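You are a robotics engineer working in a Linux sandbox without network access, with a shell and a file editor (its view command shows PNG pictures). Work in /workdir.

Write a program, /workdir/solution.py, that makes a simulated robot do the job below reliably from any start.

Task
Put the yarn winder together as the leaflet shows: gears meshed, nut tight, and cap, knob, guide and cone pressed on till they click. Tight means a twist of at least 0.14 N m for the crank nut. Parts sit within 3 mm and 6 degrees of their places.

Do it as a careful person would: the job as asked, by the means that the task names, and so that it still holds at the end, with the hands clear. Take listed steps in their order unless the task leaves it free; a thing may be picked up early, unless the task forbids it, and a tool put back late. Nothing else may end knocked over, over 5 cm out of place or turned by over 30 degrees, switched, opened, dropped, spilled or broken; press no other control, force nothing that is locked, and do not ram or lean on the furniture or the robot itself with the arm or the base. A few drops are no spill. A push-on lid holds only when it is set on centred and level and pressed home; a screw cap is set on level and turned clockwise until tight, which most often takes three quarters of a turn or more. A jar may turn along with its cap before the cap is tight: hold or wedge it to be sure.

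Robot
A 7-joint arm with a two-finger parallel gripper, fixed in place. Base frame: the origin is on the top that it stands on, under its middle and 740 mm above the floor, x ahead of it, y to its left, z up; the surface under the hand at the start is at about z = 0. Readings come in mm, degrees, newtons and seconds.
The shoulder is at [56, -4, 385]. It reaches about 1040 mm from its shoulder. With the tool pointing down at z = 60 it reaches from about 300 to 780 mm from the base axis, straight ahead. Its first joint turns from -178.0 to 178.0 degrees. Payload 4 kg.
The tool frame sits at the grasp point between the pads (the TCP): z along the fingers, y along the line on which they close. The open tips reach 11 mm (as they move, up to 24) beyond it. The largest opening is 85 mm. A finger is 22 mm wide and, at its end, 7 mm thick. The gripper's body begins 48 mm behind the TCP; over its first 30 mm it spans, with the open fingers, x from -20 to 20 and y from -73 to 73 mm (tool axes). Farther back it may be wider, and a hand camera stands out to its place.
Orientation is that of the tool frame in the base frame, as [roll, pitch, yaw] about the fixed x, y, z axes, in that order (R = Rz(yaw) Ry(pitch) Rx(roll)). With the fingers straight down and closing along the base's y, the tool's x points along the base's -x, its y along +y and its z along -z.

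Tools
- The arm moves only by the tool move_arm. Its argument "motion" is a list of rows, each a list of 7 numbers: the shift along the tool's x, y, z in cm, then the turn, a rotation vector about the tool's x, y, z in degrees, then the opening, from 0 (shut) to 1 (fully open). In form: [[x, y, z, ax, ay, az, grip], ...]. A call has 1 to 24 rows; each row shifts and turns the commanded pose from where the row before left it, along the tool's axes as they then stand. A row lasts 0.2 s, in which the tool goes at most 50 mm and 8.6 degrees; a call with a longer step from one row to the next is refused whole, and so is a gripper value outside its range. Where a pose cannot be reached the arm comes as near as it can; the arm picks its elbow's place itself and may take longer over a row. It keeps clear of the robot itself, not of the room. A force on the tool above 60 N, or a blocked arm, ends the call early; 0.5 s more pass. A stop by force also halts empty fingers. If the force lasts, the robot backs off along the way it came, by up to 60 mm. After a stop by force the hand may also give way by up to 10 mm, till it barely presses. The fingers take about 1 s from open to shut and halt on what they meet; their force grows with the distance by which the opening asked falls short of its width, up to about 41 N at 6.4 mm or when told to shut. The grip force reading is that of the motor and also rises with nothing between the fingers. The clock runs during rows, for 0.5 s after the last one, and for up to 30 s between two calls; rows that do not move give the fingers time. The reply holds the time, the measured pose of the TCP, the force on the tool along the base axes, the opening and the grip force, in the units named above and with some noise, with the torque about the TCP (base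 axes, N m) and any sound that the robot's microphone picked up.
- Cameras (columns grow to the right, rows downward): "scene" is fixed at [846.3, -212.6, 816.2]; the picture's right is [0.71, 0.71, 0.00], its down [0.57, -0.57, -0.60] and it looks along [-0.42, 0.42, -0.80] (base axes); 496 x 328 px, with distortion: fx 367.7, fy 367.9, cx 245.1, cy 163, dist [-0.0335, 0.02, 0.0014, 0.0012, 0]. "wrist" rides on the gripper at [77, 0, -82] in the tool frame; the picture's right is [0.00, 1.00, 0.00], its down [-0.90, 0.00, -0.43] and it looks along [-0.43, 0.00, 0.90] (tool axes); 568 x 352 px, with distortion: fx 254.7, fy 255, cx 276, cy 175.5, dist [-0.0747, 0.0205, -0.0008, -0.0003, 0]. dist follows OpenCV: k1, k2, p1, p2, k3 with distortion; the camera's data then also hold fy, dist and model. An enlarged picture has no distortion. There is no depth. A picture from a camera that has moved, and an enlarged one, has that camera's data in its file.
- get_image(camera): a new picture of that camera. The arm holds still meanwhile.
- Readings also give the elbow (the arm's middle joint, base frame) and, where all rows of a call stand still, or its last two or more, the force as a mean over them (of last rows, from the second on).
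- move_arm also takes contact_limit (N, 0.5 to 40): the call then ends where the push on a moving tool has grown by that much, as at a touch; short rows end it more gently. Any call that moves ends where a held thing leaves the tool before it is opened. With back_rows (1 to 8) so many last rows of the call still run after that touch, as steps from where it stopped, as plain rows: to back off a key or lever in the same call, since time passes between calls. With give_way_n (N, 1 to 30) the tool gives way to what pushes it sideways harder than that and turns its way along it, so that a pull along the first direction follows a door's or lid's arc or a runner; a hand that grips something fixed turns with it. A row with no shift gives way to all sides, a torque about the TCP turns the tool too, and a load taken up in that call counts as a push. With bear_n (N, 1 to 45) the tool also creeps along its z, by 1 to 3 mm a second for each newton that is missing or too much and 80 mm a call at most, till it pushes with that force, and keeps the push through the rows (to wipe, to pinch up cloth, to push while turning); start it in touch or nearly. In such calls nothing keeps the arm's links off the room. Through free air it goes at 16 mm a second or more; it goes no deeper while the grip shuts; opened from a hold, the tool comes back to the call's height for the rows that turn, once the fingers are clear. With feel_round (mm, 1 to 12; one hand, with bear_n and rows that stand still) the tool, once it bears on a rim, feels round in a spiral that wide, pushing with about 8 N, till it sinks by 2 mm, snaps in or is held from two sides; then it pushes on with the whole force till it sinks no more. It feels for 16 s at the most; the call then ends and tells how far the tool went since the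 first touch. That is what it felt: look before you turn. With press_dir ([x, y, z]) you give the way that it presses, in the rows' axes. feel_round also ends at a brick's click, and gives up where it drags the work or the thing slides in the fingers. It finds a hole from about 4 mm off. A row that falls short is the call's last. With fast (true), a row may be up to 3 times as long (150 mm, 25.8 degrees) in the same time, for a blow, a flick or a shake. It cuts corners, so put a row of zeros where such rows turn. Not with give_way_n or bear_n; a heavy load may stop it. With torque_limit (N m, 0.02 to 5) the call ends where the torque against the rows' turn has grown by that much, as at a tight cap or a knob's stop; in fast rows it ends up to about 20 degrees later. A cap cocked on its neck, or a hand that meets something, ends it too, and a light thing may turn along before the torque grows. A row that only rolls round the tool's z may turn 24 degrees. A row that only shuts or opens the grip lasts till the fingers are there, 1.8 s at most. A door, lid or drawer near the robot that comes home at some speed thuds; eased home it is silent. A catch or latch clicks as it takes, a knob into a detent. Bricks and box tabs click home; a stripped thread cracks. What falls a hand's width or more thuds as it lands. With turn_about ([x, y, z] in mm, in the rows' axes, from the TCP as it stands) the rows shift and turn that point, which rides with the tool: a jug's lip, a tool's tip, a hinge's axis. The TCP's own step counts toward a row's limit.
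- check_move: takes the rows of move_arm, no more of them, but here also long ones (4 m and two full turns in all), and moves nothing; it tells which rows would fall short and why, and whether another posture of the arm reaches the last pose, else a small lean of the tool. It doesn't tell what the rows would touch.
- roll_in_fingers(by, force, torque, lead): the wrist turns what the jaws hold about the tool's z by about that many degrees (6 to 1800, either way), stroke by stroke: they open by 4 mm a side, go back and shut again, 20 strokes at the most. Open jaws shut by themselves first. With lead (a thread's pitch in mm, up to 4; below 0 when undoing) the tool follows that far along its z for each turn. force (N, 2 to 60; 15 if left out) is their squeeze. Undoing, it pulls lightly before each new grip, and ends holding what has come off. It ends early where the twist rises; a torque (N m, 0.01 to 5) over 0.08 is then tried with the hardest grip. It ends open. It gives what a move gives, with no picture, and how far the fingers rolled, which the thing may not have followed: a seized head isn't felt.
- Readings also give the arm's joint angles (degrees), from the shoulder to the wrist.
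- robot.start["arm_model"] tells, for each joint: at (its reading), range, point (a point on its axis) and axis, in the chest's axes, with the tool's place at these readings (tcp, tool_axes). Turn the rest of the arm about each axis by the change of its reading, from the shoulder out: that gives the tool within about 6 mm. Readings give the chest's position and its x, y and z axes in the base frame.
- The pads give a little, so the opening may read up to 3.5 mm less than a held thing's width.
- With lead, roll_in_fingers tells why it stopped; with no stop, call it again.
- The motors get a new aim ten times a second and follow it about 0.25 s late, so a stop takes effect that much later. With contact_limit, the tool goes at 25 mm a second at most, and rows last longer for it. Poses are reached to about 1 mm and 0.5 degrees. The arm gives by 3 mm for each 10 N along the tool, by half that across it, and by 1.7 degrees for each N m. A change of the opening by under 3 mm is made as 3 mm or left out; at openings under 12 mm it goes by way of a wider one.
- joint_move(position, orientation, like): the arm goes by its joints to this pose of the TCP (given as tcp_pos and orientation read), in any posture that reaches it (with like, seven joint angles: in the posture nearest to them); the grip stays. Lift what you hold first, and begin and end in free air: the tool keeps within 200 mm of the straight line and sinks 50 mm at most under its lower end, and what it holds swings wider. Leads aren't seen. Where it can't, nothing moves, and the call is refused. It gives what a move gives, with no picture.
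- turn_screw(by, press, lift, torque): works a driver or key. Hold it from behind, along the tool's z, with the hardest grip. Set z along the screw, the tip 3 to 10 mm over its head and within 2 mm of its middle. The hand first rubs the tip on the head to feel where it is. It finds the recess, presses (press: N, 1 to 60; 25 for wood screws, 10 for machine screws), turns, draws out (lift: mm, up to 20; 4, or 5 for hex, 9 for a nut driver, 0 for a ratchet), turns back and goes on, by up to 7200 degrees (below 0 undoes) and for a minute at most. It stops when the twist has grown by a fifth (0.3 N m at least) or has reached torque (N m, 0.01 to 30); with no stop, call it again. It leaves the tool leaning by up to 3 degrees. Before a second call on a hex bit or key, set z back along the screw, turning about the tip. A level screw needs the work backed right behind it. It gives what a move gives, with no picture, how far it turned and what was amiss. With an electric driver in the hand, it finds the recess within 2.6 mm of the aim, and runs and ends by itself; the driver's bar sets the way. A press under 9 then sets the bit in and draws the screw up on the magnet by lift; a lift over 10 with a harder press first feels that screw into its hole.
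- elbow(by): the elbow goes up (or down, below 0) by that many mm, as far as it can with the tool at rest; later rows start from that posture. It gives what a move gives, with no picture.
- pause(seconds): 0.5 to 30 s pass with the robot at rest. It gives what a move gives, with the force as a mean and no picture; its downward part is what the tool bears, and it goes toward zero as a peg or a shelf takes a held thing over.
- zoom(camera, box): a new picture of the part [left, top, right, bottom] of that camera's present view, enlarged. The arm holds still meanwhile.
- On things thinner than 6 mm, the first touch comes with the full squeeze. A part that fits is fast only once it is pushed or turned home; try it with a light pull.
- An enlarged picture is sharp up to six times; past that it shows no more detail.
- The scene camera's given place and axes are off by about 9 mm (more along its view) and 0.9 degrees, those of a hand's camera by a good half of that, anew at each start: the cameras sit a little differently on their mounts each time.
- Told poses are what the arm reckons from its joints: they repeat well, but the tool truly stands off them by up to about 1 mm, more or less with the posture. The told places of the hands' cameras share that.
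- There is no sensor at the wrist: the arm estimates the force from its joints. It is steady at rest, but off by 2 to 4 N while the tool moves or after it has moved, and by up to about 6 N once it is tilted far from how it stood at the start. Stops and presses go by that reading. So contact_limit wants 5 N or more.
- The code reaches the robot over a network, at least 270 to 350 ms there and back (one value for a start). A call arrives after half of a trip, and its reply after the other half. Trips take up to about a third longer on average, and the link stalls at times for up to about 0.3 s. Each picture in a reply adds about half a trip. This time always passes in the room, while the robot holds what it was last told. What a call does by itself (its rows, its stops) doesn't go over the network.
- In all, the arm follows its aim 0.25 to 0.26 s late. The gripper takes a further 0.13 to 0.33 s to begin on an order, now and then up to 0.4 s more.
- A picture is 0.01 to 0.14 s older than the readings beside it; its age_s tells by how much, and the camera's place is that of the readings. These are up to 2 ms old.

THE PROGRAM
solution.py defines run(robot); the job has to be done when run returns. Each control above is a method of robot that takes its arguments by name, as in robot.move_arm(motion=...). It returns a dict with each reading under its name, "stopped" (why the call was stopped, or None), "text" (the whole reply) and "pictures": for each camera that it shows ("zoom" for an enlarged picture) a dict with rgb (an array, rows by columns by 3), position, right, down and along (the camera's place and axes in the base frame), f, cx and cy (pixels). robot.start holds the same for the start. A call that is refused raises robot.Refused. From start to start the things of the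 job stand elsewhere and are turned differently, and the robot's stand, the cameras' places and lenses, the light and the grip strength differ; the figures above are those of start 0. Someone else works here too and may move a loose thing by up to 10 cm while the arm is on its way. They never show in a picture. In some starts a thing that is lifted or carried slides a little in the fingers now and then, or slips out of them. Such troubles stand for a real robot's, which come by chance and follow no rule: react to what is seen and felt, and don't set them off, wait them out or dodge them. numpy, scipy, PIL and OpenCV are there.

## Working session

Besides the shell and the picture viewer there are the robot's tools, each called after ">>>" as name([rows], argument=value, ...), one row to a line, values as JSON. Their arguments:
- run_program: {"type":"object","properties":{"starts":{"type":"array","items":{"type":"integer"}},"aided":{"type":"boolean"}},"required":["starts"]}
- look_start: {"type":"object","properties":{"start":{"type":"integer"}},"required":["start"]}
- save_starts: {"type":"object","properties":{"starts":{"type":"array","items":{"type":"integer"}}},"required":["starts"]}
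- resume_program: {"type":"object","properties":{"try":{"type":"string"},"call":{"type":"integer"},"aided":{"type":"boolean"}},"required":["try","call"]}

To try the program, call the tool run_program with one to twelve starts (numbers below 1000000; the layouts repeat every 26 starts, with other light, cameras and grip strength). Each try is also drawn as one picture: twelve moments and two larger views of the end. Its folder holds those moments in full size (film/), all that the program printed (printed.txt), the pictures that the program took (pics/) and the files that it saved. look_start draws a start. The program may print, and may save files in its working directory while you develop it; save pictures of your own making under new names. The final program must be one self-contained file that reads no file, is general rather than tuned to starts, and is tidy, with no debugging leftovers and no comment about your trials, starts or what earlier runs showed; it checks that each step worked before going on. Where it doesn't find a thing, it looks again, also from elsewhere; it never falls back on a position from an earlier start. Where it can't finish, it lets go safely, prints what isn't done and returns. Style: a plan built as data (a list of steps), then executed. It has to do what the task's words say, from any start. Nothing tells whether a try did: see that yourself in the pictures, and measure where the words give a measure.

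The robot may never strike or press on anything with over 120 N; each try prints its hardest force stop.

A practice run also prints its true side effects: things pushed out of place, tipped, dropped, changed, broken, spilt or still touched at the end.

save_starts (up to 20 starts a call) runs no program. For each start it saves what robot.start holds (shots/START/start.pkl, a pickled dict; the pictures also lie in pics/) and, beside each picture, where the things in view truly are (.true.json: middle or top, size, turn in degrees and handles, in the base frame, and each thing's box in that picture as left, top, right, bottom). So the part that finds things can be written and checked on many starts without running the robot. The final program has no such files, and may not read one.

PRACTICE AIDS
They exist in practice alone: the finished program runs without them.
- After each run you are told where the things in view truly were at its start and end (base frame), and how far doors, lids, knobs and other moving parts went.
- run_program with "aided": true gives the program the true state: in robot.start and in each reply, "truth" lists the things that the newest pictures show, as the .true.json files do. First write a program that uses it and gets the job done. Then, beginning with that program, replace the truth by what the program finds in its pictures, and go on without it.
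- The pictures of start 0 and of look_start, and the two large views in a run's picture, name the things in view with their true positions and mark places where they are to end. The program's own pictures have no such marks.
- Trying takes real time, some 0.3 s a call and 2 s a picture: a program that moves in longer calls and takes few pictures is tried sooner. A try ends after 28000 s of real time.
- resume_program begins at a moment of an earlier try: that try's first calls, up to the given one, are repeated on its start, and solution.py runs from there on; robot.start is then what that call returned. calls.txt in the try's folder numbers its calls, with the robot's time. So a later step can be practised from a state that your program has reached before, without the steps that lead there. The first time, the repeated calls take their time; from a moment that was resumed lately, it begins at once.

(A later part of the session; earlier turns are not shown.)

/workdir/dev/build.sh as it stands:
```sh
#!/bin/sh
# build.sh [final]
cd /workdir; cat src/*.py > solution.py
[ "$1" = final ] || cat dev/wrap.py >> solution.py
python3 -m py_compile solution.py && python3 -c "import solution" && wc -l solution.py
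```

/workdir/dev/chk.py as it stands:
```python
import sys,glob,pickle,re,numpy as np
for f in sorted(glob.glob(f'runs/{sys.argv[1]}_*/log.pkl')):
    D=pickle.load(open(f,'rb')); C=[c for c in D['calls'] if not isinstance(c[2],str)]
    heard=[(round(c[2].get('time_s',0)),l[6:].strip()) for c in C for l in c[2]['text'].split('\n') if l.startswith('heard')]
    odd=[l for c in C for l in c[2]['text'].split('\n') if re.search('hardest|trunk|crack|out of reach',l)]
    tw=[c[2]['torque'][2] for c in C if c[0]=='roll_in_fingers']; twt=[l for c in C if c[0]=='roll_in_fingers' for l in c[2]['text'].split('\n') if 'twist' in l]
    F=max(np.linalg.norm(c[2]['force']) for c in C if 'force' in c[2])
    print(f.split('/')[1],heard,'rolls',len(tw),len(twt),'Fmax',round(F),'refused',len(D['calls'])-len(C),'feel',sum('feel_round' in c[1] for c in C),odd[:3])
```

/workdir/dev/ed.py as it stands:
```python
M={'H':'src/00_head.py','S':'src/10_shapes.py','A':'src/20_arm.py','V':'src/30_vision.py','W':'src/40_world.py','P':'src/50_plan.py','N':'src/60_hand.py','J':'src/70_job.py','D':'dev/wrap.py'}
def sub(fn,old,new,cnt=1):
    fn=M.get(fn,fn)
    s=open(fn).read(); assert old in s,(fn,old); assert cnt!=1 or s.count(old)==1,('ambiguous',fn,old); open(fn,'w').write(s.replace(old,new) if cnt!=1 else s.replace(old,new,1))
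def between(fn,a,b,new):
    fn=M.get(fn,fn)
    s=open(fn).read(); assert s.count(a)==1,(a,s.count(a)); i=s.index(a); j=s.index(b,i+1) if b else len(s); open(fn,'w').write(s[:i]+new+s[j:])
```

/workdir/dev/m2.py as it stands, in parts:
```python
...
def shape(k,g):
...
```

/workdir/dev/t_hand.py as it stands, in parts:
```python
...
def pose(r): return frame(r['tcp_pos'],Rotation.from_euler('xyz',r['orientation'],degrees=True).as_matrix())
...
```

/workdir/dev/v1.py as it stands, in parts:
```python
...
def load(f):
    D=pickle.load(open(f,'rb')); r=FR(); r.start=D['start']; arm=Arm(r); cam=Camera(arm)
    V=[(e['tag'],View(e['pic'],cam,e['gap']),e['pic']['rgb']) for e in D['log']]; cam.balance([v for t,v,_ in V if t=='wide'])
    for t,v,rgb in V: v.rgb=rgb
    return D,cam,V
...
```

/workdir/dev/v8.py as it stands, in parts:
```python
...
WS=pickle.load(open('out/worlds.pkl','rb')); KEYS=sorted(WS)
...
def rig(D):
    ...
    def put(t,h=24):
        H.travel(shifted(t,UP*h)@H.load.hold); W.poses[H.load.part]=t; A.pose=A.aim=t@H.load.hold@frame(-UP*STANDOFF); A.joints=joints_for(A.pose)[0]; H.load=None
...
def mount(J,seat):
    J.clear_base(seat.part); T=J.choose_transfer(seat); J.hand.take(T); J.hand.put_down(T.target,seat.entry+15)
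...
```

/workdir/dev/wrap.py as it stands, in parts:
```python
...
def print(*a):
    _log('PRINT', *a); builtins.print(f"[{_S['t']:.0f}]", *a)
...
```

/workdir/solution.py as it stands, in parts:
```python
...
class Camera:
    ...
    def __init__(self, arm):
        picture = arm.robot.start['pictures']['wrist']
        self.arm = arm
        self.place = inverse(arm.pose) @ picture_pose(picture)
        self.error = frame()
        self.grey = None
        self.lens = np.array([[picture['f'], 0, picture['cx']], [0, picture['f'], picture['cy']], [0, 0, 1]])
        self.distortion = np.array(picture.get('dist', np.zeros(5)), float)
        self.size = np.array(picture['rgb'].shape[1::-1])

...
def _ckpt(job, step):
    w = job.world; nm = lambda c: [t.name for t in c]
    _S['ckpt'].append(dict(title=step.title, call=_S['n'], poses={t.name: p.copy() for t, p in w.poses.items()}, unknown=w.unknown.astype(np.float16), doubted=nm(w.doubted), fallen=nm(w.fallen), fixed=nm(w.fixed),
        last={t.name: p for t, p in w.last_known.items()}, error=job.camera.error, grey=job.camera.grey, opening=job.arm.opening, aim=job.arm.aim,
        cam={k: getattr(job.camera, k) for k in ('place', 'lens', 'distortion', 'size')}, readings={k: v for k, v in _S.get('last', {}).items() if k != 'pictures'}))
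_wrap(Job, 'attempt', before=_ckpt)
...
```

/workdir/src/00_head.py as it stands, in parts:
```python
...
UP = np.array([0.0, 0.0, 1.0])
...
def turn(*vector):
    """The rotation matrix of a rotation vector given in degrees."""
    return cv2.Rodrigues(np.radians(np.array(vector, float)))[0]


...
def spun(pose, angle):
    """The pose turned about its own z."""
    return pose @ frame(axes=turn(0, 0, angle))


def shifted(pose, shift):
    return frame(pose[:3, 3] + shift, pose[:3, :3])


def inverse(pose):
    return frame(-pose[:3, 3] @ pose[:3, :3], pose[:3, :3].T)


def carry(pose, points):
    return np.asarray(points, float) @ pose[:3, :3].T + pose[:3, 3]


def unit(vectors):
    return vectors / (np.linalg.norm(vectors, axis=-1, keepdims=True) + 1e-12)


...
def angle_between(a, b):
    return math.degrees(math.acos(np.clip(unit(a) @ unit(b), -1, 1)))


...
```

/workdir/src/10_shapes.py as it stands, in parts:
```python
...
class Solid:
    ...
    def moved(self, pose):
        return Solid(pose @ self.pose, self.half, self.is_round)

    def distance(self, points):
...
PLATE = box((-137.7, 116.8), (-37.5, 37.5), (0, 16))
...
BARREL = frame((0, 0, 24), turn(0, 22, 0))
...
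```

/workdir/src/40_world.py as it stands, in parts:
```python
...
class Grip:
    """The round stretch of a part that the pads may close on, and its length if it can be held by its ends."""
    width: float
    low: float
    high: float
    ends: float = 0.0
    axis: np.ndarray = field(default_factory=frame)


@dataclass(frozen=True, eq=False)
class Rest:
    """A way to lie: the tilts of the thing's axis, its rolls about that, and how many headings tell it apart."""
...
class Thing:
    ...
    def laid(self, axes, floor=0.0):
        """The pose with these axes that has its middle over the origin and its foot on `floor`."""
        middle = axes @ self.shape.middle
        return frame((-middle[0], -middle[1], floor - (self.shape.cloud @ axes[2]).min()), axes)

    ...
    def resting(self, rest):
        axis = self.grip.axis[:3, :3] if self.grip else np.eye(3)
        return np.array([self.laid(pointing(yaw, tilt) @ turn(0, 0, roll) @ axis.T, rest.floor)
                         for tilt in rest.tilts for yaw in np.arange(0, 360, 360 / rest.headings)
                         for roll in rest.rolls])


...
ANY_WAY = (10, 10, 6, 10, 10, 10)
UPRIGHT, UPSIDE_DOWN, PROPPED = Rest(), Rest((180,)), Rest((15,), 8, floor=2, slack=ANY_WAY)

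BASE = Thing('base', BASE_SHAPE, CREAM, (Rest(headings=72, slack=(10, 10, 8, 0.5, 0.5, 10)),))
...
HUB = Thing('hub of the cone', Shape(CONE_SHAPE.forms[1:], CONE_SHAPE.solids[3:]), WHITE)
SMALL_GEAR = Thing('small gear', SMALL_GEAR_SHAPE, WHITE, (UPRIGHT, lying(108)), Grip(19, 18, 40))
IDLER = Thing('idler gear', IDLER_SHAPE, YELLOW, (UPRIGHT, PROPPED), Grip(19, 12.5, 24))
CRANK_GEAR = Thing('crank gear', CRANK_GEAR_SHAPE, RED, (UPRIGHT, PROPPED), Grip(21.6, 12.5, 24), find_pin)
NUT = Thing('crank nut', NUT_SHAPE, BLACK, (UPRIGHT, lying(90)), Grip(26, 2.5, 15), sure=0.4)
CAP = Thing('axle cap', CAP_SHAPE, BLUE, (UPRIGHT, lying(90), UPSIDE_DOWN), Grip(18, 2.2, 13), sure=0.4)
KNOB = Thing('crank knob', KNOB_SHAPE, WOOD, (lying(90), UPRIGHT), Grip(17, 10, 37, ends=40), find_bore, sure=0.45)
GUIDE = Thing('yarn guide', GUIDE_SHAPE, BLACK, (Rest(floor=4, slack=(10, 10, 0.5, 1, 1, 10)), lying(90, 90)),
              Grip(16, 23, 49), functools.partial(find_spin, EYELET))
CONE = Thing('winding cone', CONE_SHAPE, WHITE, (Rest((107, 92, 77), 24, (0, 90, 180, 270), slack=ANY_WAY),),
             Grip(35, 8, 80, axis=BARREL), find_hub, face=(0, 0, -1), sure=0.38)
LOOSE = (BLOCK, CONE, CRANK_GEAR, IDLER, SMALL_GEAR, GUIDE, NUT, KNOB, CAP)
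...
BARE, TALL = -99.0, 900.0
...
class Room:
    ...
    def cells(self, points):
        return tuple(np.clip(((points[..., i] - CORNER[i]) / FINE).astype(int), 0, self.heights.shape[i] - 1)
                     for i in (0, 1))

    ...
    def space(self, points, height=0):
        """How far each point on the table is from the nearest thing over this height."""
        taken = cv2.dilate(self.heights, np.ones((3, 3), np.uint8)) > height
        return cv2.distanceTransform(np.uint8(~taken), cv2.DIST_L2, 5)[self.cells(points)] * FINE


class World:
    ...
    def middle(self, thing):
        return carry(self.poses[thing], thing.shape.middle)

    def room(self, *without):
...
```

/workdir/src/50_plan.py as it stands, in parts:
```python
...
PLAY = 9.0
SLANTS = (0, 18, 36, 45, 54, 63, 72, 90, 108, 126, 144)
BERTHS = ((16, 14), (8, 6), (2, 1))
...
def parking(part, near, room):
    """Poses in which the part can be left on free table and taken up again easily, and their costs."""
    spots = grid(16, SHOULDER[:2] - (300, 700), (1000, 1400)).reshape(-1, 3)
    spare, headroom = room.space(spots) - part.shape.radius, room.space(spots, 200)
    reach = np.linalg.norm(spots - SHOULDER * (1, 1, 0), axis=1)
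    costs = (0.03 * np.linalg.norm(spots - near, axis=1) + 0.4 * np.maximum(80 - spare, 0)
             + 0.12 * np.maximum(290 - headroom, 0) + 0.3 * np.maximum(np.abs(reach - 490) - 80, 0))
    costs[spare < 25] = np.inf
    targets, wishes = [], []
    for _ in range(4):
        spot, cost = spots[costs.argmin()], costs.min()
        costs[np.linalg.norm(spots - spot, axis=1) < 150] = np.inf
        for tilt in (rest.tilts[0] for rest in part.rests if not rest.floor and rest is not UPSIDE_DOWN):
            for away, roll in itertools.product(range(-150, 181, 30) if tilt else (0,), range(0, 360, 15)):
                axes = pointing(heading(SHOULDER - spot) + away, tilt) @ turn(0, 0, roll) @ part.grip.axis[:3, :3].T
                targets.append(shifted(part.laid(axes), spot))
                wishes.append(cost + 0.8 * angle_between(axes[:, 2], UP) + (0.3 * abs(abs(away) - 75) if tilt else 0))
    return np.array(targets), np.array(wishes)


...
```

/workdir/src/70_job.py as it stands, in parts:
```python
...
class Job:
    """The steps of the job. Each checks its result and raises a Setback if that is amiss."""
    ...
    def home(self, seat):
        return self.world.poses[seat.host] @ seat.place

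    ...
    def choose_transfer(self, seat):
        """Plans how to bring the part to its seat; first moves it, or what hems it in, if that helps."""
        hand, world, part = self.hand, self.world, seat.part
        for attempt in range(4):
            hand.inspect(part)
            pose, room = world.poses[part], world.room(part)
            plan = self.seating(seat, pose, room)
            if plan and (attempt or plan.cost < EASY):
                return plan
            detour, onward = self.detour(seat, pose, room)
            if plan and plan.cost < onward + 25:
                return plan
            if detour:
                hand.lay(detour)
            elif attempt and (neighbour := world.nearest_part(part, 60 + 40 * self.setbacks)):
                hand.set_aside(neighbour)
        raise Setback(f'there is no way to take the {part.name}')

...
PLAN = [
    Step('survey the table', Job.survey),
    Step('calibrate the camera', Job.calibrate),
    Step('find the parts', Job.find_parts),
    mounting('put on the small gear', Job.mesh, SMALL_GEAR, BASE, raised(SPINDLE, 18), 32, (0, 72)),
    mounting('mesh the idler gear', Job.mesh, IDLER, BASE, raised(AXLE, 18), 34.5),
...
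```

```bash
cd /workdir; python3 dev/chk.py 031 | cut -c1-330; awk '/press on the cap cpu/,0' runs/031_start156/log.txt | grep -v -E "joint 0|move_ [0-9]+  \[" | cut -c1-220 | head -90
```

```text
031_start137 [(613, 'snap'), (715, 'snap'), (774, 'snap'), (901, 'snap')] rolls 4 2 Fmax 24 refused 1 feel 0 []
031_start138 [(570, 'snap'), (666, 'snap'), (740, 'snap'), (818, 'snap')] rolls 4 2 Fmax 20 refused 4 feel 1 []
031_start141 [(539, 'snap'), (615, 'snap'), (674, 'snap'), (741, 'snap')] rolls 4 2 Fmax 21 refused 0 feel 2 []
031_start142 [(563, 'snap'), (682, 'snap'), (756, 'snap'), (827, 'snap')] rolls 4 2 Fmax 24 refused 2 feel 1 []
031_start151 [(582, 'snap'), (694, 'snap'), (741, 'snap'), (814, 'snap')] rolls 4 2 Fmax 23 refused 0 feel 0 []
031_start152 [(604, 'snap'), (661, 'snap'), (708, 'snap'), (779, 'snap')] rolls 4 2 Fmax 21 refused 3 feel 0 []
031_start153 [(577, 'snap'), (676, 'snap'), (743, 'snap'), (807, 'snap')] rolls 4 2 Fmax 18 refused 0 feel 2 []
031_start154 [(650, 'snap'), (720, 'snap'), (800, 'snap'), (886, 'snap')] rolls 4 2 Fmax 25 refused 0 feel 1 []
031_start156 [] rolls 4 2 Fmax 7 refused 0 feel 0 []
031_start159 [(488, 'snap'), (643, 'snap'), (695, 'snap'), (774, 'snap')] rolls 4 2 Fmax 23 refused 0 feel 1 []
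031_start160 [(563, 'snap'), (620, 'thud'), (856, 'snap'), (927, 'snap'), (1033, 'snap')] rolls 4 2 Fmax 21 refused 0 feel 2 []
031_start163 [(571, 'snap'), (698, 'snap'), (768, 'snap'), (897, 'snap')] rolls 4 2 Fmax 24 refused 2 feel 0 []
[ 519.8 #169] ===== press on the cap cpu 46
[ 519.8 #169] inspect axle cap
[ 519.8 #169] look for axle cap [725.9 175.1   7.5] 230.0
[ 526.8 #172] recognise axle cap [725.9 175.1   7.5] s=0.83 sup=26 at [725.5 175.2   7.4] tilt 0.1 err [-0.5  0.2 -0.6] ttilt 0
[ 526.8 #173] TAKE axle cap cost 30 width 18 tilts 18 18 to [425.3 245.1  43.2] hold [-3.7  6.5 28.7]
[ 534.7 #176] measure axle cap s=0.92 sup=28 at [725.5 174.8   7.4] tilt 0.6 err [-0.5 -0.2 -0.6] ttilt 0 moved [0.01, -0.42, -0.08] [0.3 0.4 0. ]
[ 539.0 #178]     move_ 8 {'contact_limit': 9} [722.1 180.3  28.7] tilt 17 F [-0.8 -2.   1. ] g 26.8  
[ 545.1 #182] PRINT press on the cap: the axle cap slipped out of the fingers
[ 545.1 #182] inspect axle cap
[ 545.1 #182] look for axle cap [723.1 180.5   0. ] 340
[ 550.7 #187] recognise axle cap [696.6 153.9   7.5] s=0.52 sup=25 at [694.5 152.2   8.9] tilt 90.1 err [-0.5 -1.8 -0.1] ttilt 90
[ 550.7 #187] look for axle cap [694.5 152.2   8.9] 230.0
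[ 562.2 #190] recognise axle cap [694.5 152.2   8.9] s=0.63 sup=29 at [694.5 153.6   9. ] tilt 90.0 err [-0.5 -0.4 -0. ] ttilt 90
[ 562.2 #191] TAKE axle cap cost 105 width 18 tilts 0 0 to [635.1  66.9   9. ] hold [-16.3   0.   13.2]
[ 578.6 #194] measure axle cap s=0.71 sup=20 at [694.1 152.6   8.8] tilt 90.1 err [-0.9 -1.4 -0.2] ttilt 90 moved [-0.39, -1.05, -0.1] [ 0.1 -0.  -1.1]
[ 582.9 #196]     move_ 8 {'contact_limit': 9} [692.4 147.2  24.7] tilt 0 F [-0.2 -0.6  1.2] g 26.8  
[ 593.2 #202]     move_ 10 {'contact_limit': 6} [630.   54.8  25. ] tilt 0 F [-0.5 -1.6  0.2] g 17.6  ['stopped in row 10: the force on the tool changed by as much as was asked; the commanded pose now lies on the r']
[ 593.2 #202] let go at [635.4  66.6   8.7] in base [ 210.  -178.6    8.7]
[ 598.3 #205] inspect axle cap
[ 598.3 #205] look for axle cap [632.5  59.9   8.7] 230.0
[ 603.3 #208] recognise axle cap [632.5  59.9   8.7] s=0.68 sup=38 at [633.4  61.5   8.8] tilt 89.7 err [ 0.4  0.5 -0.2] ttilt 90
[ 603.3 #209] TAKE axle cap cost 109 width 18 tilts 0 0 to [636.4  53.9   9. ] hold [-16.3   0.   13.2]
[ 625.9 #213] measure axle cap s=0.74 sup=21 at [633.3  60.9   8.8] tilt 89.8 err [ 0.3 -0.1 -0.2] ttilt 90 moved [-0.08, -0.64, -0.07] [-0.   0.  -0.9]
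[ 630.4 #215]     move_ 9 {'contact_limit': 9} [634.9  66.3  25.1] tilt 0 F [ 0.4 -1.6 -0.3] g 26.8  
[ 643.1 #221]     move_ 10 {'contact_limit': 6} [627.9  64.3  25.2] tilt 0 F [ 0.2 -1.4 -0.1] g 17.6  ['stopped in row 10: the force on the tool changed by as much as was asked; the commanded pose now lies on the r']
[ 643.1 #221] let go at [636.2  54.1   8.5] in base [ 210.8 -191.2    8.5]
[ 648.3 #224] inspect axle cap
[ 648.3 #224] look for axle cap [632.1  60.2   8.5] 230.0
[ 662.4 #228] recognise axle cap [632.1  60.2   8.5] s=0.69 sup=39 at [631.9  60.4   8.4] tilt 89.7 err [-0.1  0.4 -0.6] ttilt 90
[ 662.4 #229] TAKE axle cap cost 114 width 18 tilts 0 0 to [472.8  36.5   9. ] hold [-20.3   0.   13.2]
[ 683.8 #233] measure axle cap s=0.78 sup=24 at [632.5  59.6   8.3] tilt 89.9 err [ 0.5 -0.4 -0.7] ttilt 90 moved [0.67, -0.76, -0.06] [-0.2 -0.1 -0.5]
[ 688.1 #235]     move_ 8 {'contact_limit': 9} [629.5  63.8  28.7] tilt 0 F [ 0.4 -1.4 -0.7] g 26.8  
[ 699.6 #241]     move_ 10 {'contact_limit': 6} [471.5  49.7  27.7] tilt 0 F [ 0.7 -0.1  1. ] g 17.6  ['stopped in row 10: the force on the tool changed by as much as was asked; the commanded pose now lies on the r']
[ 699.6 #241] let go at [473.4  36.9   7.9] in base [  48.  -208.3    7.9]
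[ 704.8 #244] inspect axle cap
[ 704.8 #244] look for axle cap [472.5  44.2   7.9] 230.0
[ 709.6 #247] recognise axle cap [472.5  44.2   7.9] s=0.52 sup=26 at [472.9  43.6   8.8] tilt 89.5 err [-0.1 -1.4 -0.2] ttilt 90
[ 709.6 #248] TAKE axle cap cost 110 width 18 tilts 0 0 to [635.1  66.9   9. ] hold [-16.3   0.   13.2]
[ 731.0 #252] measure axle cap s=0.74 sup=22 at [472.4  43.7   8.8] tilt 89.8 err [-0.6 -1.3 -0.2] ttilt 90 moved [-0.55, 0.08, -0.05] [0.3 0.  0.7]
[ 735.5 #254]     move_ 9 {'contact_limit': 9} [472.7  38.4  25.5] tilt 0 F [ 0.1 -0.9  0.2] g 26.8  
[ 746.8 #260]     move_ 10 {'contact_limit': 6} [629.5  55.5  22.8] tilt 0 F [ 0.3 -1.6  0.3] g 16.4  ['stopped in row 10: the force on the tool changed by as much as was asked; the commanded pose now lies on the r']
[ 746.8 #260] let go at [634.9  67.2   6.2] in base [ 209.5 -178.1    6.2]
[ 752.4 #263] PRINT press on the cap: there is no way to take the axle cap
[ 752.4 #263] inspect axle cap
[ 752.4 #263] look for axle cap [631.9  60.3   6.2] 230.0
[ 761.4 #266] recognise axle cap [631.9  60.3   6.2] s=0.68 sup=37 at [628.3  56.2   8.9] tilt 89.8 err [ 0.3  0.2 -0.1] ttilt 90
[ 761.4 #267] TAKE axle cap cost 126 width 18 tilts 36 36 to [627.6  66.1   9. ] hold [-19.6   0.    0.8]
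[ 779.8 #270] measure axle cap s=0.70 sup=35 at [627.9  56.4   8.8] tilt 89.5 err [-0.1  0.4 -0.2] ttilt 90 moved [-0.47, 0.24, -0.07] [-0.3  0.1  0. ]
[ 784.1 #272]     move_ 8 {'contact_limit': 9} [630.3  62.5  28. ] tilt 36 F [-0.7 -1.   0.7] g 26.8  
[ 797.4 #279]     move_ 10 {'contact_limit': 6} [627.8  65.6  27.7] tilt 36 F [-1.5 -2.1  1.4] g 18.0  ['stopped in row 10: the force on the tool changed by as much as was asked; the commanded pose now lies on the r']
[ 797.4 #279] let go at [627.5  66.3   8.2] in base [ 202.1 -179.     8.2]
[ 802.5 #282] inspect axle cap
[ 802.5 #282] look for axle cap [632.   60.1   8.3] 230.0
[ 809.9 #286] recognise axle cap [632.   60.1   8.3] s=0.73 sup=38 at [632.2  61.5   8.9] tilt 89.6 err [ 0.2  0.5 -0.1] ttilt 90
[ 809.9 #287] TAKE axle cap cost 107 width 18 tilts 0 0 to [632.8  52.5   9. ] hold [-16.3   0.   13.2]
[ 826.1 #290] measure axle cap s=0.73 sup=22 at [631.7  61.2   8.8] tilt 89.6 err [-0.3  0.2 -0.2] ttilt 90 moved [-0.55, -0.31, -0.06] [-0.  -0.   0.5]
[ 830.5 #292]     move_ 8 {'contact_limit': 9} [634.9  56.9  25. ] tilt 1 F [ 0.6 -0.8  0.5] g 26.8  
[ 848.5 #299]     move_ 10 {'contact_limit': 6} [631.   65.1  25.1] tilt 0 F [ 0.1 -0.3  1. ] g 17.6  ['stopped in row 10: the force on the tool changed by as much as was asked; the commanded pose now lies on the r']
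[ 848.5 #299] let go at [632.1  52.1   8.8] in base [ 206.7 -193.1    8.8]
[ 849.9 #300] PRINT Traceback (most recent call last):
  File "solution.py", line 2016, in run
    try: _run(robot)
         ~~~~^^^^^^^
  File "solution.py", line 1912, in run
    if not job.attempt(step):
           ~~~~~~~~~~~^^^^^^
  File "solution.py", line 1933, in new
    r = old(self, *a, **k)
  File "solution.py", line 1933, in new
    r = old(self, *a, **k)
  File "solution.py", line 1933, in new
    r = old(self, *a, **k)
  File "solution.py", line 1867, in attempt
    step.action(self, *step.arguments)
    ~~~~~~~~~~~^^^^^^^^^^^^^^^^^^^^^^^
  File "solution.py", line 1818, in mount
    plan = self.choose_transfer(seat)
  File "solution.py", line 1742, in choose_transfer
    hand.lay(detour)
    ~~~~~~~~^^^^^^^^
  File "solution.py", line 1588, in lay
    self.put_down(plan.target)
    ~~~~~~~~~~~~~^^^^^^^^^^^^^
  File "solution.py", line 1577, in put_down
    self.lower_load()
    ~~~~~~~~~~~~~~~^^
  File "solution.py", line 1572, in lower_load
    self.let_go(idle)
    ~~~~~~~~~~~^^^^^^
  File "solution.py", line 1933, in new
```

```bash
cd /workdir; sed -n 1,45p runs/031_start152/log.txt | grep -v -E "joint 0|move_ [0-9]+  \[" | cut -c1-200; grep -n -B16 -A14 "did not close" runs/031_start142/log.txt | cut -c1-220
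```

```text
[   0.0 #0] ===== survey the table cpu 0
[  15.9 #9] recognise base [ 672.9 -183.5    8. ] s=0.02 sup=-102 at [ 703.  -244.6   27.2] tilt 0.0 
[  15.9 #9] recognise base [482.9 265.5   8. ] s=0.26 sup=42 at [466.6 292.2  30. ] tilt 0.0 
[  15.9 #9] recognise base [419.7 294.6   8. ] s=0.39 sup=86 at [468.1 302.7  31.3] tilt 0.0 
[  15.9 #9] recognise base [ 350.6 -154.4    8. ] s=0.12 sup=-22 at [ 291.2 -151.7   28.2] tilt 0.0 
[  15.9 #9] recognise base [402.4 290.5   8. ] s=0.48 sup=136 at [466.9 299.1  33.7] tilt 0.2 
[  15.9 #9] recognise base [540.6 307.8   8. ] s=0.48 sup=137 at [467.  299.1  33.5] tilt 0.2 
[  15.9 #9] ===== calibrate the camera cpu 9
[  30.2 #12] recognise base [467.1 299.1  28. ] s=0.53 sup=163 at [464.7 297.5  34.8] tilt 0.3 
[  43.1 #18] recognise base [467.1 299.1  28. ] s=0.37 sup=78 at [457.8 293.2  29.3] tilt 0.2 
[  55.8 #24] recognise base [467.1 299.1  28. ] s=0.46 sup=126 at [468.7 296.   28.3] tilt 0.6 
[  55.8 #27] PRINT calibrate the camera: the base could not be measured from all sides
[  63.7 #30] recognise base [467.1 299.1  28. ] s=0.46 sup=125 at [469.4 295.4  28.4] tilt 1.0 
[  76.7 #37] recognise base [467.1 299.1  28. ] s=0.57 sup=181 at [465.1 292.3  34.6] tilt 0.2 
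[  88.4 #43] recognise base [467.1 299.1  28. ] s=0.46 sup=125 at [462.  300.4  28.4] tilt 1.7 
[  88.4 #46] calib [-2.4 -5.7  3.5] [0.17, 0.05, 0.33] base [475.3 294.9   0. ] -0.03 0.41
[  88.4 #46] calib [-2.4 -5.7  3.5] [0.16, 0.07, 0.31] base [475.3 294.9   0. ] -0.01 0.41
[  88.4 #46] calib [-2.4 -5.7  3.5] [0.16, 0.07, 0.31] base [475.3 294.9   0. ] -0.01 0.41
[  88.4 #46] ===== find the parts cpu 31
[  88.4 #48] recognise peg block [711.1 366.4  10. ] s=0.90 sup=15 at [749.5 357.2  16.5] tilt 0.0 err [ 0.5 -0.8 -0.5] ttilt 0
[  88.4 #49] recognise winding cone [452.9 216.7  34.4] none
[  88.4 #50] recognise winding cone [569.1 388.7  34.4] s=0.19 sup=-8 at [557.2 374.1  30.8] tilt 105.8 err [ 27.2  29.1 -10.2] ttilt 111
[  88.4 #51] recognise crank gear [289.  181.7   5. ] s=0.56 sup=50 at [294.6 173.4  13.2] tilt 0.1 err [ 0.6 -0.6  0.2] ttilt 0
[  88.4 #52] recognise small gear [447.6 223.3   5. ] s=0.59 sup=58 at [448.4 221.9  27.1] tilt 0.1 err [-0.6 -0.1  0.1] ttilt 0
[  88.4 #53] recognise yarn guide [700.2 353.   69.5] s=0.10 sup=-14 at [699.1 353.6  69.5] tilt 0.1 err [-99.9  -9.4   0.5] ttilt 0
[  88.4 #54] recognise crank nut [376.9 180.3   7.5] s=0.56 sup=25 at [375.2 175.5   7.5] tilt 0.0 err [ 0.2 -0.5 -0.5] ttilt 0
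88-[ 159.7 #82] inspect idler gear
89-[ 159.7 #82] look for idler gear [294.4 399.4  12. ] 230.0
90-[ 164.6 #83]     joint 0  [395.5 323.3 138.4] tilt 11 F [ 0.9 -1.3  0.4] g 27.7 [43 47  0 90 -2 54 -5] 
91-[ 167.9 #84]     joint 0  [255.9 363.3 171.9] tilt 15 F [ 0.7 -1.1  1.1] g 27.7 [ 70  38   1 102  14  50  40] 
92-[ 169.4 #85]     joint 0  [285.  416.1 151. ] tilt 15 F [-0.8 -1.5  1.7] g 27.7 [69 46  0 90 14 54 42] 
93-[ 171.3 #86]     move_ 2  [285.  416.2 151.4] tilt 15 F [ 0.1 -0.7  1.8] g 0.0  
94-[ 171.3 #87] recognise idler gear [294.4 399.4  12. ] s=0.58 sup=57 at [294.7 399.3  12.2] tilt 0.0 err [-0.3 -0.7  0.2] ttilt 0
95-[ 171.3 #88] TAKE idler gear cost 24 width 19 tilts 0 0 to [575.5 244.2  18. ] hold [ 0.   0.  36.7]
96-[ 176.3 #89]     joint 0  [294.3 399.3  91.9] tilt 0 F [-0.9 -2.2  3.4] g 0.0 [ 58  47  -2 103   2  30  74] 
97-[ 178.3 #90]     move_ 2  [294.  399.1  91.9] tilt 0 F [ 0.1 -2.1  1.9] g 28.1  
98-[ 178.3 #91] measure idler gear s=0.62 sup=63 at [294.3 400.   12.3] tilt 0.5 err [-0.7  0.   0.3] ttilt 0 moved [-0.34, 0.68, 0.08] [ 0.1  0.5 -0. ]
99-[ 180.2 #92]     move_ 2  [294.7 399.9  76.9] tilt 1 F [-0.9 -1.1  3.2] g 28.1  
100-[ 182.8 #93]     move_ 9 {'contact_limit': 9} [294.5 399.8  36.9] tilt 1 F [ 0.1 -1.5  3.4] g 28.1  
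101-[ 184.5 #94]     move_ 1  [294.6 399.8  37.2] tilt 1 F [ 0.1 -1.4  3.5] g 0.0  
102-[ 186.1 #95]     move_ 1  [294.6 399.8  37.2] tilt 1 F [ 0.2 -1.4  3.4] g 28.1  
103-[ 188.1 #96]     move_ 6  [295.2 399.8  93. ] tilt 1 F [-0.2 -1.4 -0.7] g 28.1  
104:[ 188.1 #96] PRINT mesh the idler gear: the fingers did not close on the idler gear
105-[ 188.1 #96] inspect idler gear
106-[ 188.1 #96] look for idler gear [294.3 400.   12.3] 230.0
107-[ 191.5 #97]     joint 0  [278.  390.6 151.5] tilt 15 F [-0.2 -0.5  1.2] g 28.1 [ 66  35  -1 119  34  17 112] 
108-[ 193.4 #98]     move_ 2  [277.5 391.1 151.6] tilt 15 F [ 0.8 -1.   1.5] g 0.0  
109-[ 193.4 #99] recognise idler gear [294.3 400.   12.3] s=0.00 sup=-34 at [300.2 394.6  12.3] tilt 0.5 err [-39.8  42.6   0.3] ttilt 0
110-[ 193.4 #101] recognise idler gear [342.7 350.7   5. ] s=0.57 sup=54 at [339.9 351.6  12.1] tilt 0.1 err [-0.1 -0.4  0.1] ttilt 0
111-[ 193.4 #101] look for idler gear [339.9 351.6  12.1] 230.0
112-[ 204.7 #102]     joint 0  [356.6 360.7 151.5] tilt 15 F [-0.4 -1.9  1.4] g 0.0 [ 48  48   0  85  -5  61 -15] 
113-[ 205.9 #103]     move_ 2  [356.6 360.8 151.5] tilt 15 F [-0.4 -1.8  1.5] g 0.0  
114-[ 205.9 #104] recognise idler gear [339.9 351.6  12.1] s=0.58 sup=56 at [340.5 351.4  12.2] tilt 0.4 err [ 0.5 -0.6  0.2] ttilt 0
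115-[ 205.9 #105] TAKE idler gear cost 21 width 19 tilts 0 0 to [575.5 244.2  18. ] hold [ 0.   0.  36.7]
116-[ 210.8 #106]     joint 0  [339.8 351.7  92.1] tilt 0 F [ 0.5 -1.5  2.3] g 0.0 [ 50  46  -1 106   2  28  -8] 
117-[ 212.6 #107]     move_ 2  [339.8 351.6  92. ] tilt 0 F [ 0.7 -1.5  2.3] g 28.1  
118-[ 212.6 #108] measure idler gear s=0.56 sup=54 at [340.4 351.4  12.3] tilt 0.7 err [ 0.4 -0.6  0.3] ttilt 0 moved [-0.06, -0.0, 0.12] [ 0.1 -0.3 -0. ]
```

```bash
cd /workdir; grep -c . out/v8.txt; grep FAIL2 out/v8.txt | cut -c1-250; pkill -f dev/v8.py; cat dev/v7.py; grep -h -E "slipped" -A8 runs/0[23]*/log.txt | grep -E "slipped|recognise" | cut -c1-190 | grep -E "slipped|s=0.[3-9]" | head -70
```

```text
55
364 FAIL0[there is no way to take the axle cap] FAIL1[there is no way to take the axle cap] cone:R138(20,17) FAIL2[there is no way to take the axle cap] knob:R108(30,0E) knob:64(27,63) guid:7(54,54) cone:R133(17,17) cone:58(53,74) | t340 72s
395 FAIL0[there is no way to take the axle cap] FAIL1[there is no way to take the axle cap] guid:R147(45,45) FAIL2[there is no way to take the axle cap] knob:R132(15,0) knob:59(36,54) guid:37(36,54) cone:52(34,68) | t258 35s
# random falls, offline
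import sys; sys.path.insert(0,'dev')
from v6 import *
SEATS=[st.arguments[0] for st in PLAN if st.action is Job.mount]
def one(arg):
    f,k,seed=arg; rng=np.random.default_rng(seed); J=rig(f); W=J.world; seat=SEATS[k]; th=seat.part; t0=time.time()
    if th not in W.poses: return None
    W.unknown[np.linalg.norm(W.ground-W.middle(BASE),axis=-1)<170]=BARE
    if CONE in W.poses and th is not CONE and PLATE.moved(W.poses[BASE]).distance(carry(W.poses[CONE],CONE.shape.cloud)*(1,1,0)).min()<8: del W.poses[CONE]
    for s in SEATS[:k]: W.poses[s.part]=spun(J.home(s),-45 if s.part is CRANK_GEAR else 0); W.fixed.add(s.part)
    a,b=W.middle(th),J.home(seat)[:3,3]; room=W.room(th)
    rests=[r for r in th.rests if not r.floor or th is CONE]; rest=rests[rng.integers(len(rests))] if th not in (SMALL_GEAR,GUIDE,KNOB) else rests[0 if th is KNOB else -1]
    for _ in range(500):
        p=(a+(b-a)*rng.uniform()**.5+rng.normal(0,35,3))*(1,1,0); R=th.resting(rest); pose=shifted(R[rng.integers(len(R))],p)
        pts=carry(pose,th.shape.cloud)
        if (room.heights[room.cells(pts)]<pts[:,2]).all(): break
    else: return None
    W.poses[th]=pose; sp=room.space(pts).min()
    try: mount(J,seat); res='ok'
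    except Setback as e: res=f'FAIL[{e}]'
    return f"{f[14:16]},{k},{seed} {th.name} tilt{angle_between(pose[:3,2],UP):.0f} at{p[:2].round()} gap{sp:.0f} {res} {' '.join(J.out)} {time.time()-t0:.0f}s"
if __name__=='__main__':
    from multiprocessing import Pool
    if ',' in sys.argv[1]:
        A=[([f for f in FILES if f[14:16]==a.split(',')[0]][0],int(a.split(',')[1]),int(a.split(',')[2])) for a in sys.argv[1:]]
    else: A=[(f,int(k),int(sys.argv[2])+i) for k in sys.argv[1] for i,f in enumerate(FILES)]
    with Pool(2) as p:
        for s in p.imap(one,A):
            if s: print(s,flush=True)
[ 611.7 #229] PRINT press on the knob: the crank knob slipped out of the fingers
[ 621.7 #236] recognise crank knob [399.9  87.5   8.5] s=0.82 sup=37 at [403.4  92.9  20. ] tilt 0.1 err [-1.6 -1.1 -0. ] ttilt 0
[ 710.0 #261] PRINT press on the knob: the crank knob slipped out of the fingers
[ 247.4 #137] PRINT mesh the crank gear: the crank gear slipped out of the fingers
[ 252.7 #141] recognise crank gear [533.8 189.9   5. ] s=0.56 sup=55 at [534.8 191.9  12.9] tilt 0.0 err [-0.2 -0.1 -0.1] ttilt 0
[ 187.3 #92] PRINT mesh the idler gear: the idler gear slipped out of the fingers
[ 192.2 #96] recognise idler gear [699.4 267.1   5. ] s=0.61 sup=61 at [697.3 263.8  12. ] tilt 0.0 err [ 0.3 -0.2 -0. ] ttilt 0
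[ 231.7 #113] PRINT mesh the idler gear: the idler gear slipped out of the fingers
[ 243.7 #118] recognise idler gear [669.9 200.7   5. ] s=0.56 sup=53 at [671.9 202.4  12.1] tilt 0.1 err [-0.1 -0.6  0.1] ttilt 0
[ 207.9 #110] PRINT mesh the crank gear: the crank gear slipped out of the fingers
[ 214.5 #115] recognise crank gear [301.5 401.4   5. ] s=0.55 sup=53 at [303.4 404.7  13. ] tilt 0.1 err [-0.6 -0.3  0. ] ttilt 0
[ 218.4 #114] PRINT mesh the crank gear: the crank gear slipped out of the fingers
[ 225.2 #119] recognise crank gear [319.7 122.6   5. ] s=0.52 sup=49 at [316.8 126.9  12.9] tilt 0.1 err [ 0.8 -0.1 -0.1] ttilt 0
[ 545.1 #182] PRINT press on the cap: the axle cap slipped out of the fingers
[ 550.7 #187] recognise axle cap [696.6 153.9   7.5] s=0.52 sup=25 at [694.5 152.2   8.9] tilt 90.1 err [-0.5 -1.8 -0.1] ttilt 90
[ 620.5 #216] PRINT press on the knob: the crank knob slipped out of the fingers
[ 685.7 #240] PRINT press on the knob: the crank knob slipped out of the fingers
[ 753.6 #266] PRINT press on the knob: the crank knob slipped out of the fingers
[ 970.6 #364] PRINT press on the cone: the winding cone slipped out of the fingers
[ 977.9 #368] recognise winding cone [618.9 175.3  34.4] s=0.65 sup=138 at [580.3 165.7  40.4] tilt 85.2 err [2.3 0.7 1.4] ttilt 85
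```

```bash
cd /workdir; python3 - <<'E'
import sys; sys.path.insert(0,'dev')
from ed import *
sub('W','''    """The round stretch of a part that the pads may close on, and its length if it can be held by its ends."""
    width: float
    low: float
    high: float
    ends: float = 0.0
''','''    """The round stretch of a part that the pads may close on, and its length if it can be held by its ends.

    `tilts` are those of its axis at which the part may be let go; from some it tips into a rest by itself.
    """
    width: float
    low: float
    high: float
    tilts: tuple = (0,)
    ends: float = 0.0
''')
sub('W',"Grip(19, 18, 40))","Grip(19, 18, 40, (0, 108)))")
sub('W',"Grip(26, 2.5, 15), sure","Grip(26, 2.5, 15, (0, 20, 90)), sure")
sub('W',"Grip(18, 2.2, 13), sure","Grip(18, 2.2, 13, (0, 20, 90, 110)), sure")
sub('W',"Grip(17, 10, 37, ends=40)","Grip(17, 10, 37, (0, 90), 40)")
sub('W',"Grip(16, 23, 49)","Grip(16, 23, 49, (90,))")
sub('W',"Grip(35, 8, 80, axis=BARREL)","Grip(35, 8, 80, (107,), axis=BARREL)")
sub('W',"UPRIGHT, UPSIDE_DOWN, PROPPED = Rest(), Rest((180,)), Rest(","UPRIGHT, UPSIDE_DOWN, PROPPED = Rest(), Rest((180,)), Rest(")
sub('P',"for tilt in (rest.tilts[0] for rest in part.rests if not rest.floor and rest is not UPSIDE_DOWN):","for tilt in part.grip.tilts:")
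sub('P',"108, 126, 144)","108, 126, 144, 162)")
E
cat > dev/v10.py <<'E'
# random falls on real worlds: v10.py PARTS N0 N1
exec(open('dev/v8.py').read().split("if __name__")[0])
SEATS=[st.arguments[0] for st in PLAN if st.action is Job.mount]
def settled(th,pose):
    axis=(pose@th.grip.axis)[:3,2]; tilt=angle_between(axis,UP); r=min((t for r in th.rests if not r.floor for t in r.tilts),key=lambda t:abs(t-tilt))
    if abs(r-tilt)<3 or pose[2,3]>30 and tilt<3: return pose
    return shifted(th.laid(turn(*unit(np.cross(UP,axis))*(r-tilt))@pose[:3,:3]),carry(pose,th.shape.middle)*(1,1,0))
def setup(k,ri,seed):
    rng=np.random.default_rng(seed); J=rig(WS[KEYS[seed%len(KEYS)]]); W=J.world; seat=SEATS[k]; th=seat.part
    W.unknown[np.linalg.norm(W.ground-W.middle(BASE),axis=-1)<170]=BARE
    if th is not CONE and PLATE.moved(W.poses[BASE]).distance(carry(W.poses[CONE],CONE.shape.cloud)*(1,1,0)).min()<8: del W.poses[CONE]
    for s in SEATS[:k]: W.poses[s.part]=spun(J.home(s),-45 if s.part is CRANK_GEAR else 0); W.fixed.add(s.part)
    a,b=W.middle(th),J.home(seat)[:3,3]; room=W.room(th); rest=th.rests[ri]
    for _ in range(500):
        p=(a+(b-a)*rng.uniform()+rng.normal(0,35,3))*(1,1,0); R=th.resting(rest); pose=shifted(R[rng.integers(len(R))],p); pts=carry(pose,th.shape.cloud)
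        if (room.heights[room.cells(pts)]<pts[:,2]-3).all(): break
    W.poses[th]=pose; put=J.hand.put_down
    def put2(t,*a):
        part=J.hand.load.part; put(t,*a)
        if not a: W.poses[part]=settled(part,t); J.out[-1]+=f'>{angle_between(t[:3,2],UP):.0f}'
    J.hand.put_down=put2
    return J,seat,room.space(pts).min()
def one(arg):
    t0=time.time(); J,seat,sp=setup(*arg); W=J.world; th=seat.part; head=f"{arg} {th.name} tilt{angle_between(W.poses[th][:3,2],UP):.0f} in base{carry(inverse(W.poses[BASE]),W.middle(th))[:2].round()} gap{sp:.0f}"
    for k in range(3):
        J.setbacks=k
        try: mount(J,seat); break
        except Setback as e:
            J.out.append(f'FAIL{k}[{str(e)[:22]}]'); W.snags.append(J.hand.goal)
            if J.hand.load: W.poses[J.hand.load.part]=J.hand.load.source; J.hand.load=None
    return f"{head} {' '.join(J.out)} {time.time()-t0:.0f}s"
if __name__=='__main__':
    from multiprocessing import Pool
    A=[(int(kr[0]),int(kr[1]),s) for kr in sys.argv[1].split(',') for s in range(int(sys.argv[2]),int(sys.argv[3]))]
    with Pool(2) as p:
        for s in p.imap(one,A): print(s,flush=True)
E
OMP_NUM_THREADS=1 timeout 550 python3 dev/v10.py 41,42,31,01 0 8 | cut -c1-260
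```

```text
(4, 1, 0) axle cap tilt90 in base[247. -53.] gap48 cap:R106(0,0)>90 cap:R65(18,52)>20 cap:16(0,0) 15s
(4, 1, 1) axle cap tilt90 in base[ 38. -68.] gap10 cap:R157(15,0)>90 cap:R83(18,53)>20 cap:22(0,0) 11s
(4, 1, 2) axle cap tilt90 in base[-15. -73.] gap22 cap:R101(18,18)>90 cap:R74(18,52)>20 cap:15(0,0) 14s
(4, 1, 3) axle cap tilt90 in base[ 30. 111.] gap44 cap:R76(18,52)>20 cap:13(0,0) 6s
(4, 1, 4) axle cap tilt90 in base[-6. 51.] gap2 knob:R93(0,0E)>90 FAIL0[there is no way to tak] FAIL1[there is no way to tak] FAIL2[there is no way to tak] 19s
(4, 1, 5) axle cap tilt90 in base[   5. -144.] gap16 knob:R99(0,0E)>90 cone:R138(34,35)>100 cap:R84(18,53)>20 FAIL0[there is no way to tak] cap:21(0,0) 16s
(4, 1, 6) axle cap tilt90 in base[ 173. -127.] gap92 cap:R73(18,55)>20 cap:20(0,0) 7s
(4, 1, 7) axle cap tilt90 in base[ 22. -83.] gap29 cap:R112(0,0)>90 cap:R67(18,52)>20 cap:21(0,0) 18s
(4, 2, 0) axle cap tilt180 in base[ 93. -54.] gap0 knob:R72(53,36)>0 FAIL0[there is no way to tak] cone:R146(20,17)>126 FAIL1[there is no way to tak] cone:R132(17,17)>126 cone:R129(17,17)>126 cone:R128(17,17)>126 FAIL2[there is no way to tak] 50s
(4, 2, 1) axle cap tilt180 in base[-11. -66.] gap16 cap:R173(18,52)>110 cap:R81(18,55)>20 cap:22(0,0) 24s
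(4, 2, 2) axle cap tilt180 in base[-15. -73.] gap24 cap:R138(18,52)>110 cap:R61(18,52)>20 cap:14(0,0) 26s
(4, 2, 3) axle cap tilt180 in base[ 30. 111.] gap46 cap:R145(18,52)>110 cap:R64(18,52)>20 cap:14(0,0) 17s
(4, 2, 4) axle cap tilt180 in base[-6. 51.] gap4 cap:R197(18,52)>110 cap:R73(18,53)>20 cap:21(0,0) 11s
(4, 2, 5) axle cap tilt180 in base[  10. -162.] gap11 cone:R116(34,35)>100 cap:R154(18,52)>110 cap:R75(18,53)>20 FAIL0[there is no way to tak] cap:21(0,0) 21s
(4, 2, 6) axle cap tilt180 in base[ 173. -127.] gap93 cap:R145(18,52)>110 cap:R78(18,53)>20 cap:22(0,0) 15s
(4, 2, 7) axle cap tilt180 in base[ 39. -93.] gap27 cap:R140(18,52)>110 cap:R62(18,52)>20 cap:22(0,0) 28s
(3, 1, 0) crank nut tilt90 in base[37. 66.] gap6 nut:R134(0,0)>90 nut:58(45,45) 6s
(3, 1, 1) crank nut tilt90 in base[378. -29.] gap69 FAIL0[there is no way to tak] guid:R146(45,45)>90 FAIL1[there is no way to tak] nut:R125(36,34)>20 nut:12(0,0) 30s
(3, 1, 2) crank nut tilt90 in base[39. 83.] gap17 nut:R88(27,44)>20 nut:12(0,0) 11s
(3, 1, 3) crank nut tilt90 in base[-46. 121.] gap48 nut:R70(18,52)>20 nut:12(0,0) 5s
(3, 1, 4) crank nut tilt90 in base[22. 80.] gap14 nut:R135(15,0)>90 nut:66(45,45) 7s
(3, 1, 5) crank nut tilt90 in base[185. -36.] gap56 nut:R117(0,0)>90 nut:49(45,45) 8s
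(3, 1, 6) crank nut tilt90 in base[ 179. -131.] gap52 nut:R63(27,44)>20 nut:11(0,0) 7s
(3, 1, 7) crank nut tilt90 in base[-18. -61.] gap7 nut:R156(23,18)>90 nut:63(45,45) 3s
(0, 1, 0) small gear tilt108 in base[17. 82.] gap0 gear:R124(0,0)>108 gear:68(45,63) 6s
(0, 1, 1) small gear tilt108 in base[-115.  -87.] gap12 gear:72(36,72) 2s
(0, 1, 2) small gear tilt108 in base[-117.   78.] gap13 gear:R125(0,0)>108 gear:51(36,72) 6s
(0, 1, 3) small gear tilt108 in base[-254.  -26.] gap0 gear:R124(0,0)>108 gear:37(36,72) 4s
(0, 1, 4) small gear tilt108 in base[-193.   41.] gap20 nut:R46(0,0)>0 gear:R132(14,0)>108 gear:51(45,63) 7s
(0, 1, 5) small gear tilt108 in base[ -6. 100.] gap38 gear:R125(0,0)>108 gear:70(36,72) 6s
(0, 1, 6) small gear tilt108 in base[-102.  -97.] gap4 gear:R130(0,0)>108 gear:61(36,72) 6s
(0, 1, 7) small gear tilt108 in base[-32. 104.] gap27 gear:R137(14,0)>108 gear:53(36,72) 8s
```

```bash
cd /workdir; python3 - <<'E'
import sys; sys.path.insert(0,'dev')
from ed import *
sub('W',"Grip(26, 2.5, 15, (0, 20, 90)), sure","Grip(26, 2.5, 15, (0, 20, 90), 15), sure")
sub('W',"Grip(18, 2.2, 13, (0, 20, 90, 110)), sure","Grip(18, 2.2, 13, (0, 20, 90, 110), 15), sure")
sub('J',"for attempt in range(4):","for attempt in range(5):")
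E
cat dev/resume.py; sed -n 178,186p runs/031_start156/calls.txt | cut -c1-160;  OMP_NUM_THREADS=1 timeout 550 python3 dev/v10.py 41 4 6 | cut -c1-260;  OMP_NUM_THREADS=1 python3 dev/v8.py '[364]' | cut -c1-300
```

```text
# resume.py TRY 'title part' ['stop title part'] : builds solution.py that resumes there; prints the call number
import sys,pickle,zlib,base64,os
os.system('dev/build.sh')
s=open('solution.py').read()
if sys.argv[1]!='-':
    D=pickle.load(open(f'runs/{sys.argv[1]}/log.pkl','rb')); C=[c for c in D['ckpt'] if sys.argv[2] in c['title']][0]
    s=s.replace('_RESUME = None','_RESUME = '+repr(base64.b64encode(zlib.compress(pickle.dumps(C))).decode())); print(C['title'],'call',C['call'])
if len(sys.argv)>3: s=s.replace('_STOP = None',f'_STOP = {sys.argv[3]!r}')
open('solution.py','w').write(s)
178 539.0 s move_arm
179 540.5 s move_arm
180 541.9 s move_arm
181 543.3 s move_arm
182 545.1 s joint_move
183 547.0 s joint_move
184 549.5 s joint_move
185 550.7 s move_arm
186 551.1 s zoom
(4, 1, 4) axle cap tilt90 in base[-6. 51.] gap2 cap:R125(0,0)>90 cap:R71(18,53)>20 cap:21(0,0) 9s
(4, 1, 5) axle cap tilt90 in base[   5. -144.] gap16 cap:R146(10,5)>90 cap:R94(18,52)>20 cap:22(0,0) 8s
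gear:2(0,0) gear:20(0,0) gear:17(0,0) nut:11(0,0) FAIL0[there is no way to take the axle cap] FAIL1[there is no way to take the axle cap] cone:R140(20,17) FAIL2[there is no way to take the axle cap]
```

View /workdir/out/a.png

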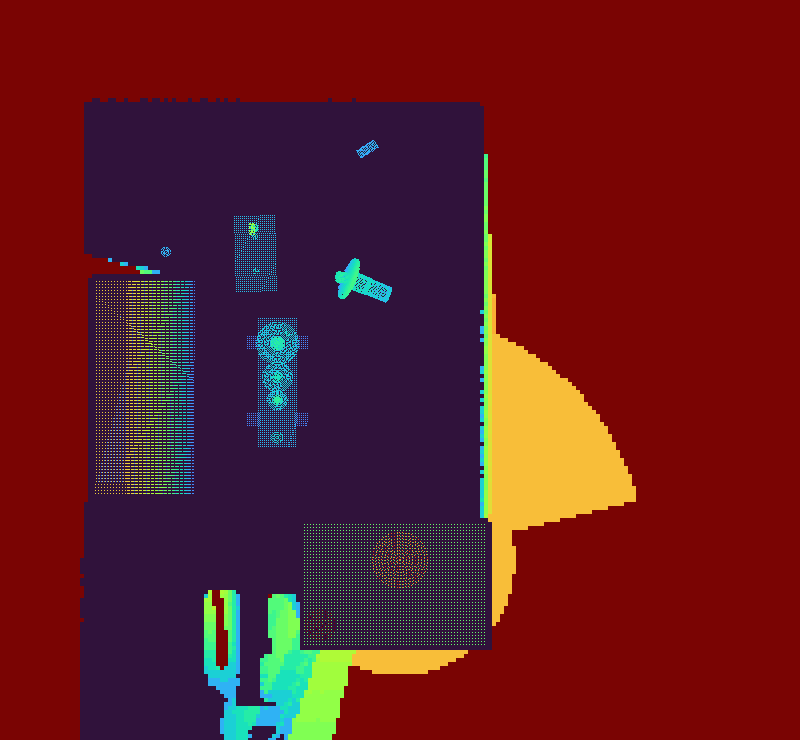

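```bash
cd /workdir; cat > dev/resume.py <<'E'
# resume.py TRY 'title part' ['stop title part'] [CALL 'lost part'] : builds solution.py that resumes there; prints the call number
import sys,pickle,zlib,base64,os,numpy as np
os.system('dev/build.sh')
s=open('solution.py').read()
if sys.argv[1]!='-':
    D=pickle.load(open(f'runs/{sys.argv[1]}/log.pkl','rb')); C=[c for c in D['ckpt'] if sys.argv[2] in c['title']][0]
    if len(sys.argv)>4:
        n=C['call']=int(sys.argv[4]); r=[c for c in D['calls'] if not isinstance(c[2],str)][n-1-D['ckpt'][0]['call']][2]; nm=sys.argv[5]
        C['readings']={k:v for k,v in r.items() if k!='pictures'}; C.pop('aim'); C['opening']=0.0; del C['poses'][nm]; C['doubted'].append(nm); C['fallen'].append(nm); C['last'][nm]=np.array(r['tcp_pos'])*(1,1,0)
    s=s.replace('_RESUME = None','_RESUME = '+repr(base64.b64encode(zlib.compress(pickle.dumps(C))).decode())); print(C['title'],'call',C['call'])
if len(sys.argv)>3: s=s.replace('_STOP = None',f'_STOP = {sys.argv[3]!r}')
if os.environ.get('PRE'): s+=open(os.environ['PRE']).read()
open('solution.py','w').write(s)
E
python3 dev/resume.py 031_start156 'the cap' 'the cap' 182 'axle cap'
```

```text
2025 solution.py
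press on the cap call 182
```

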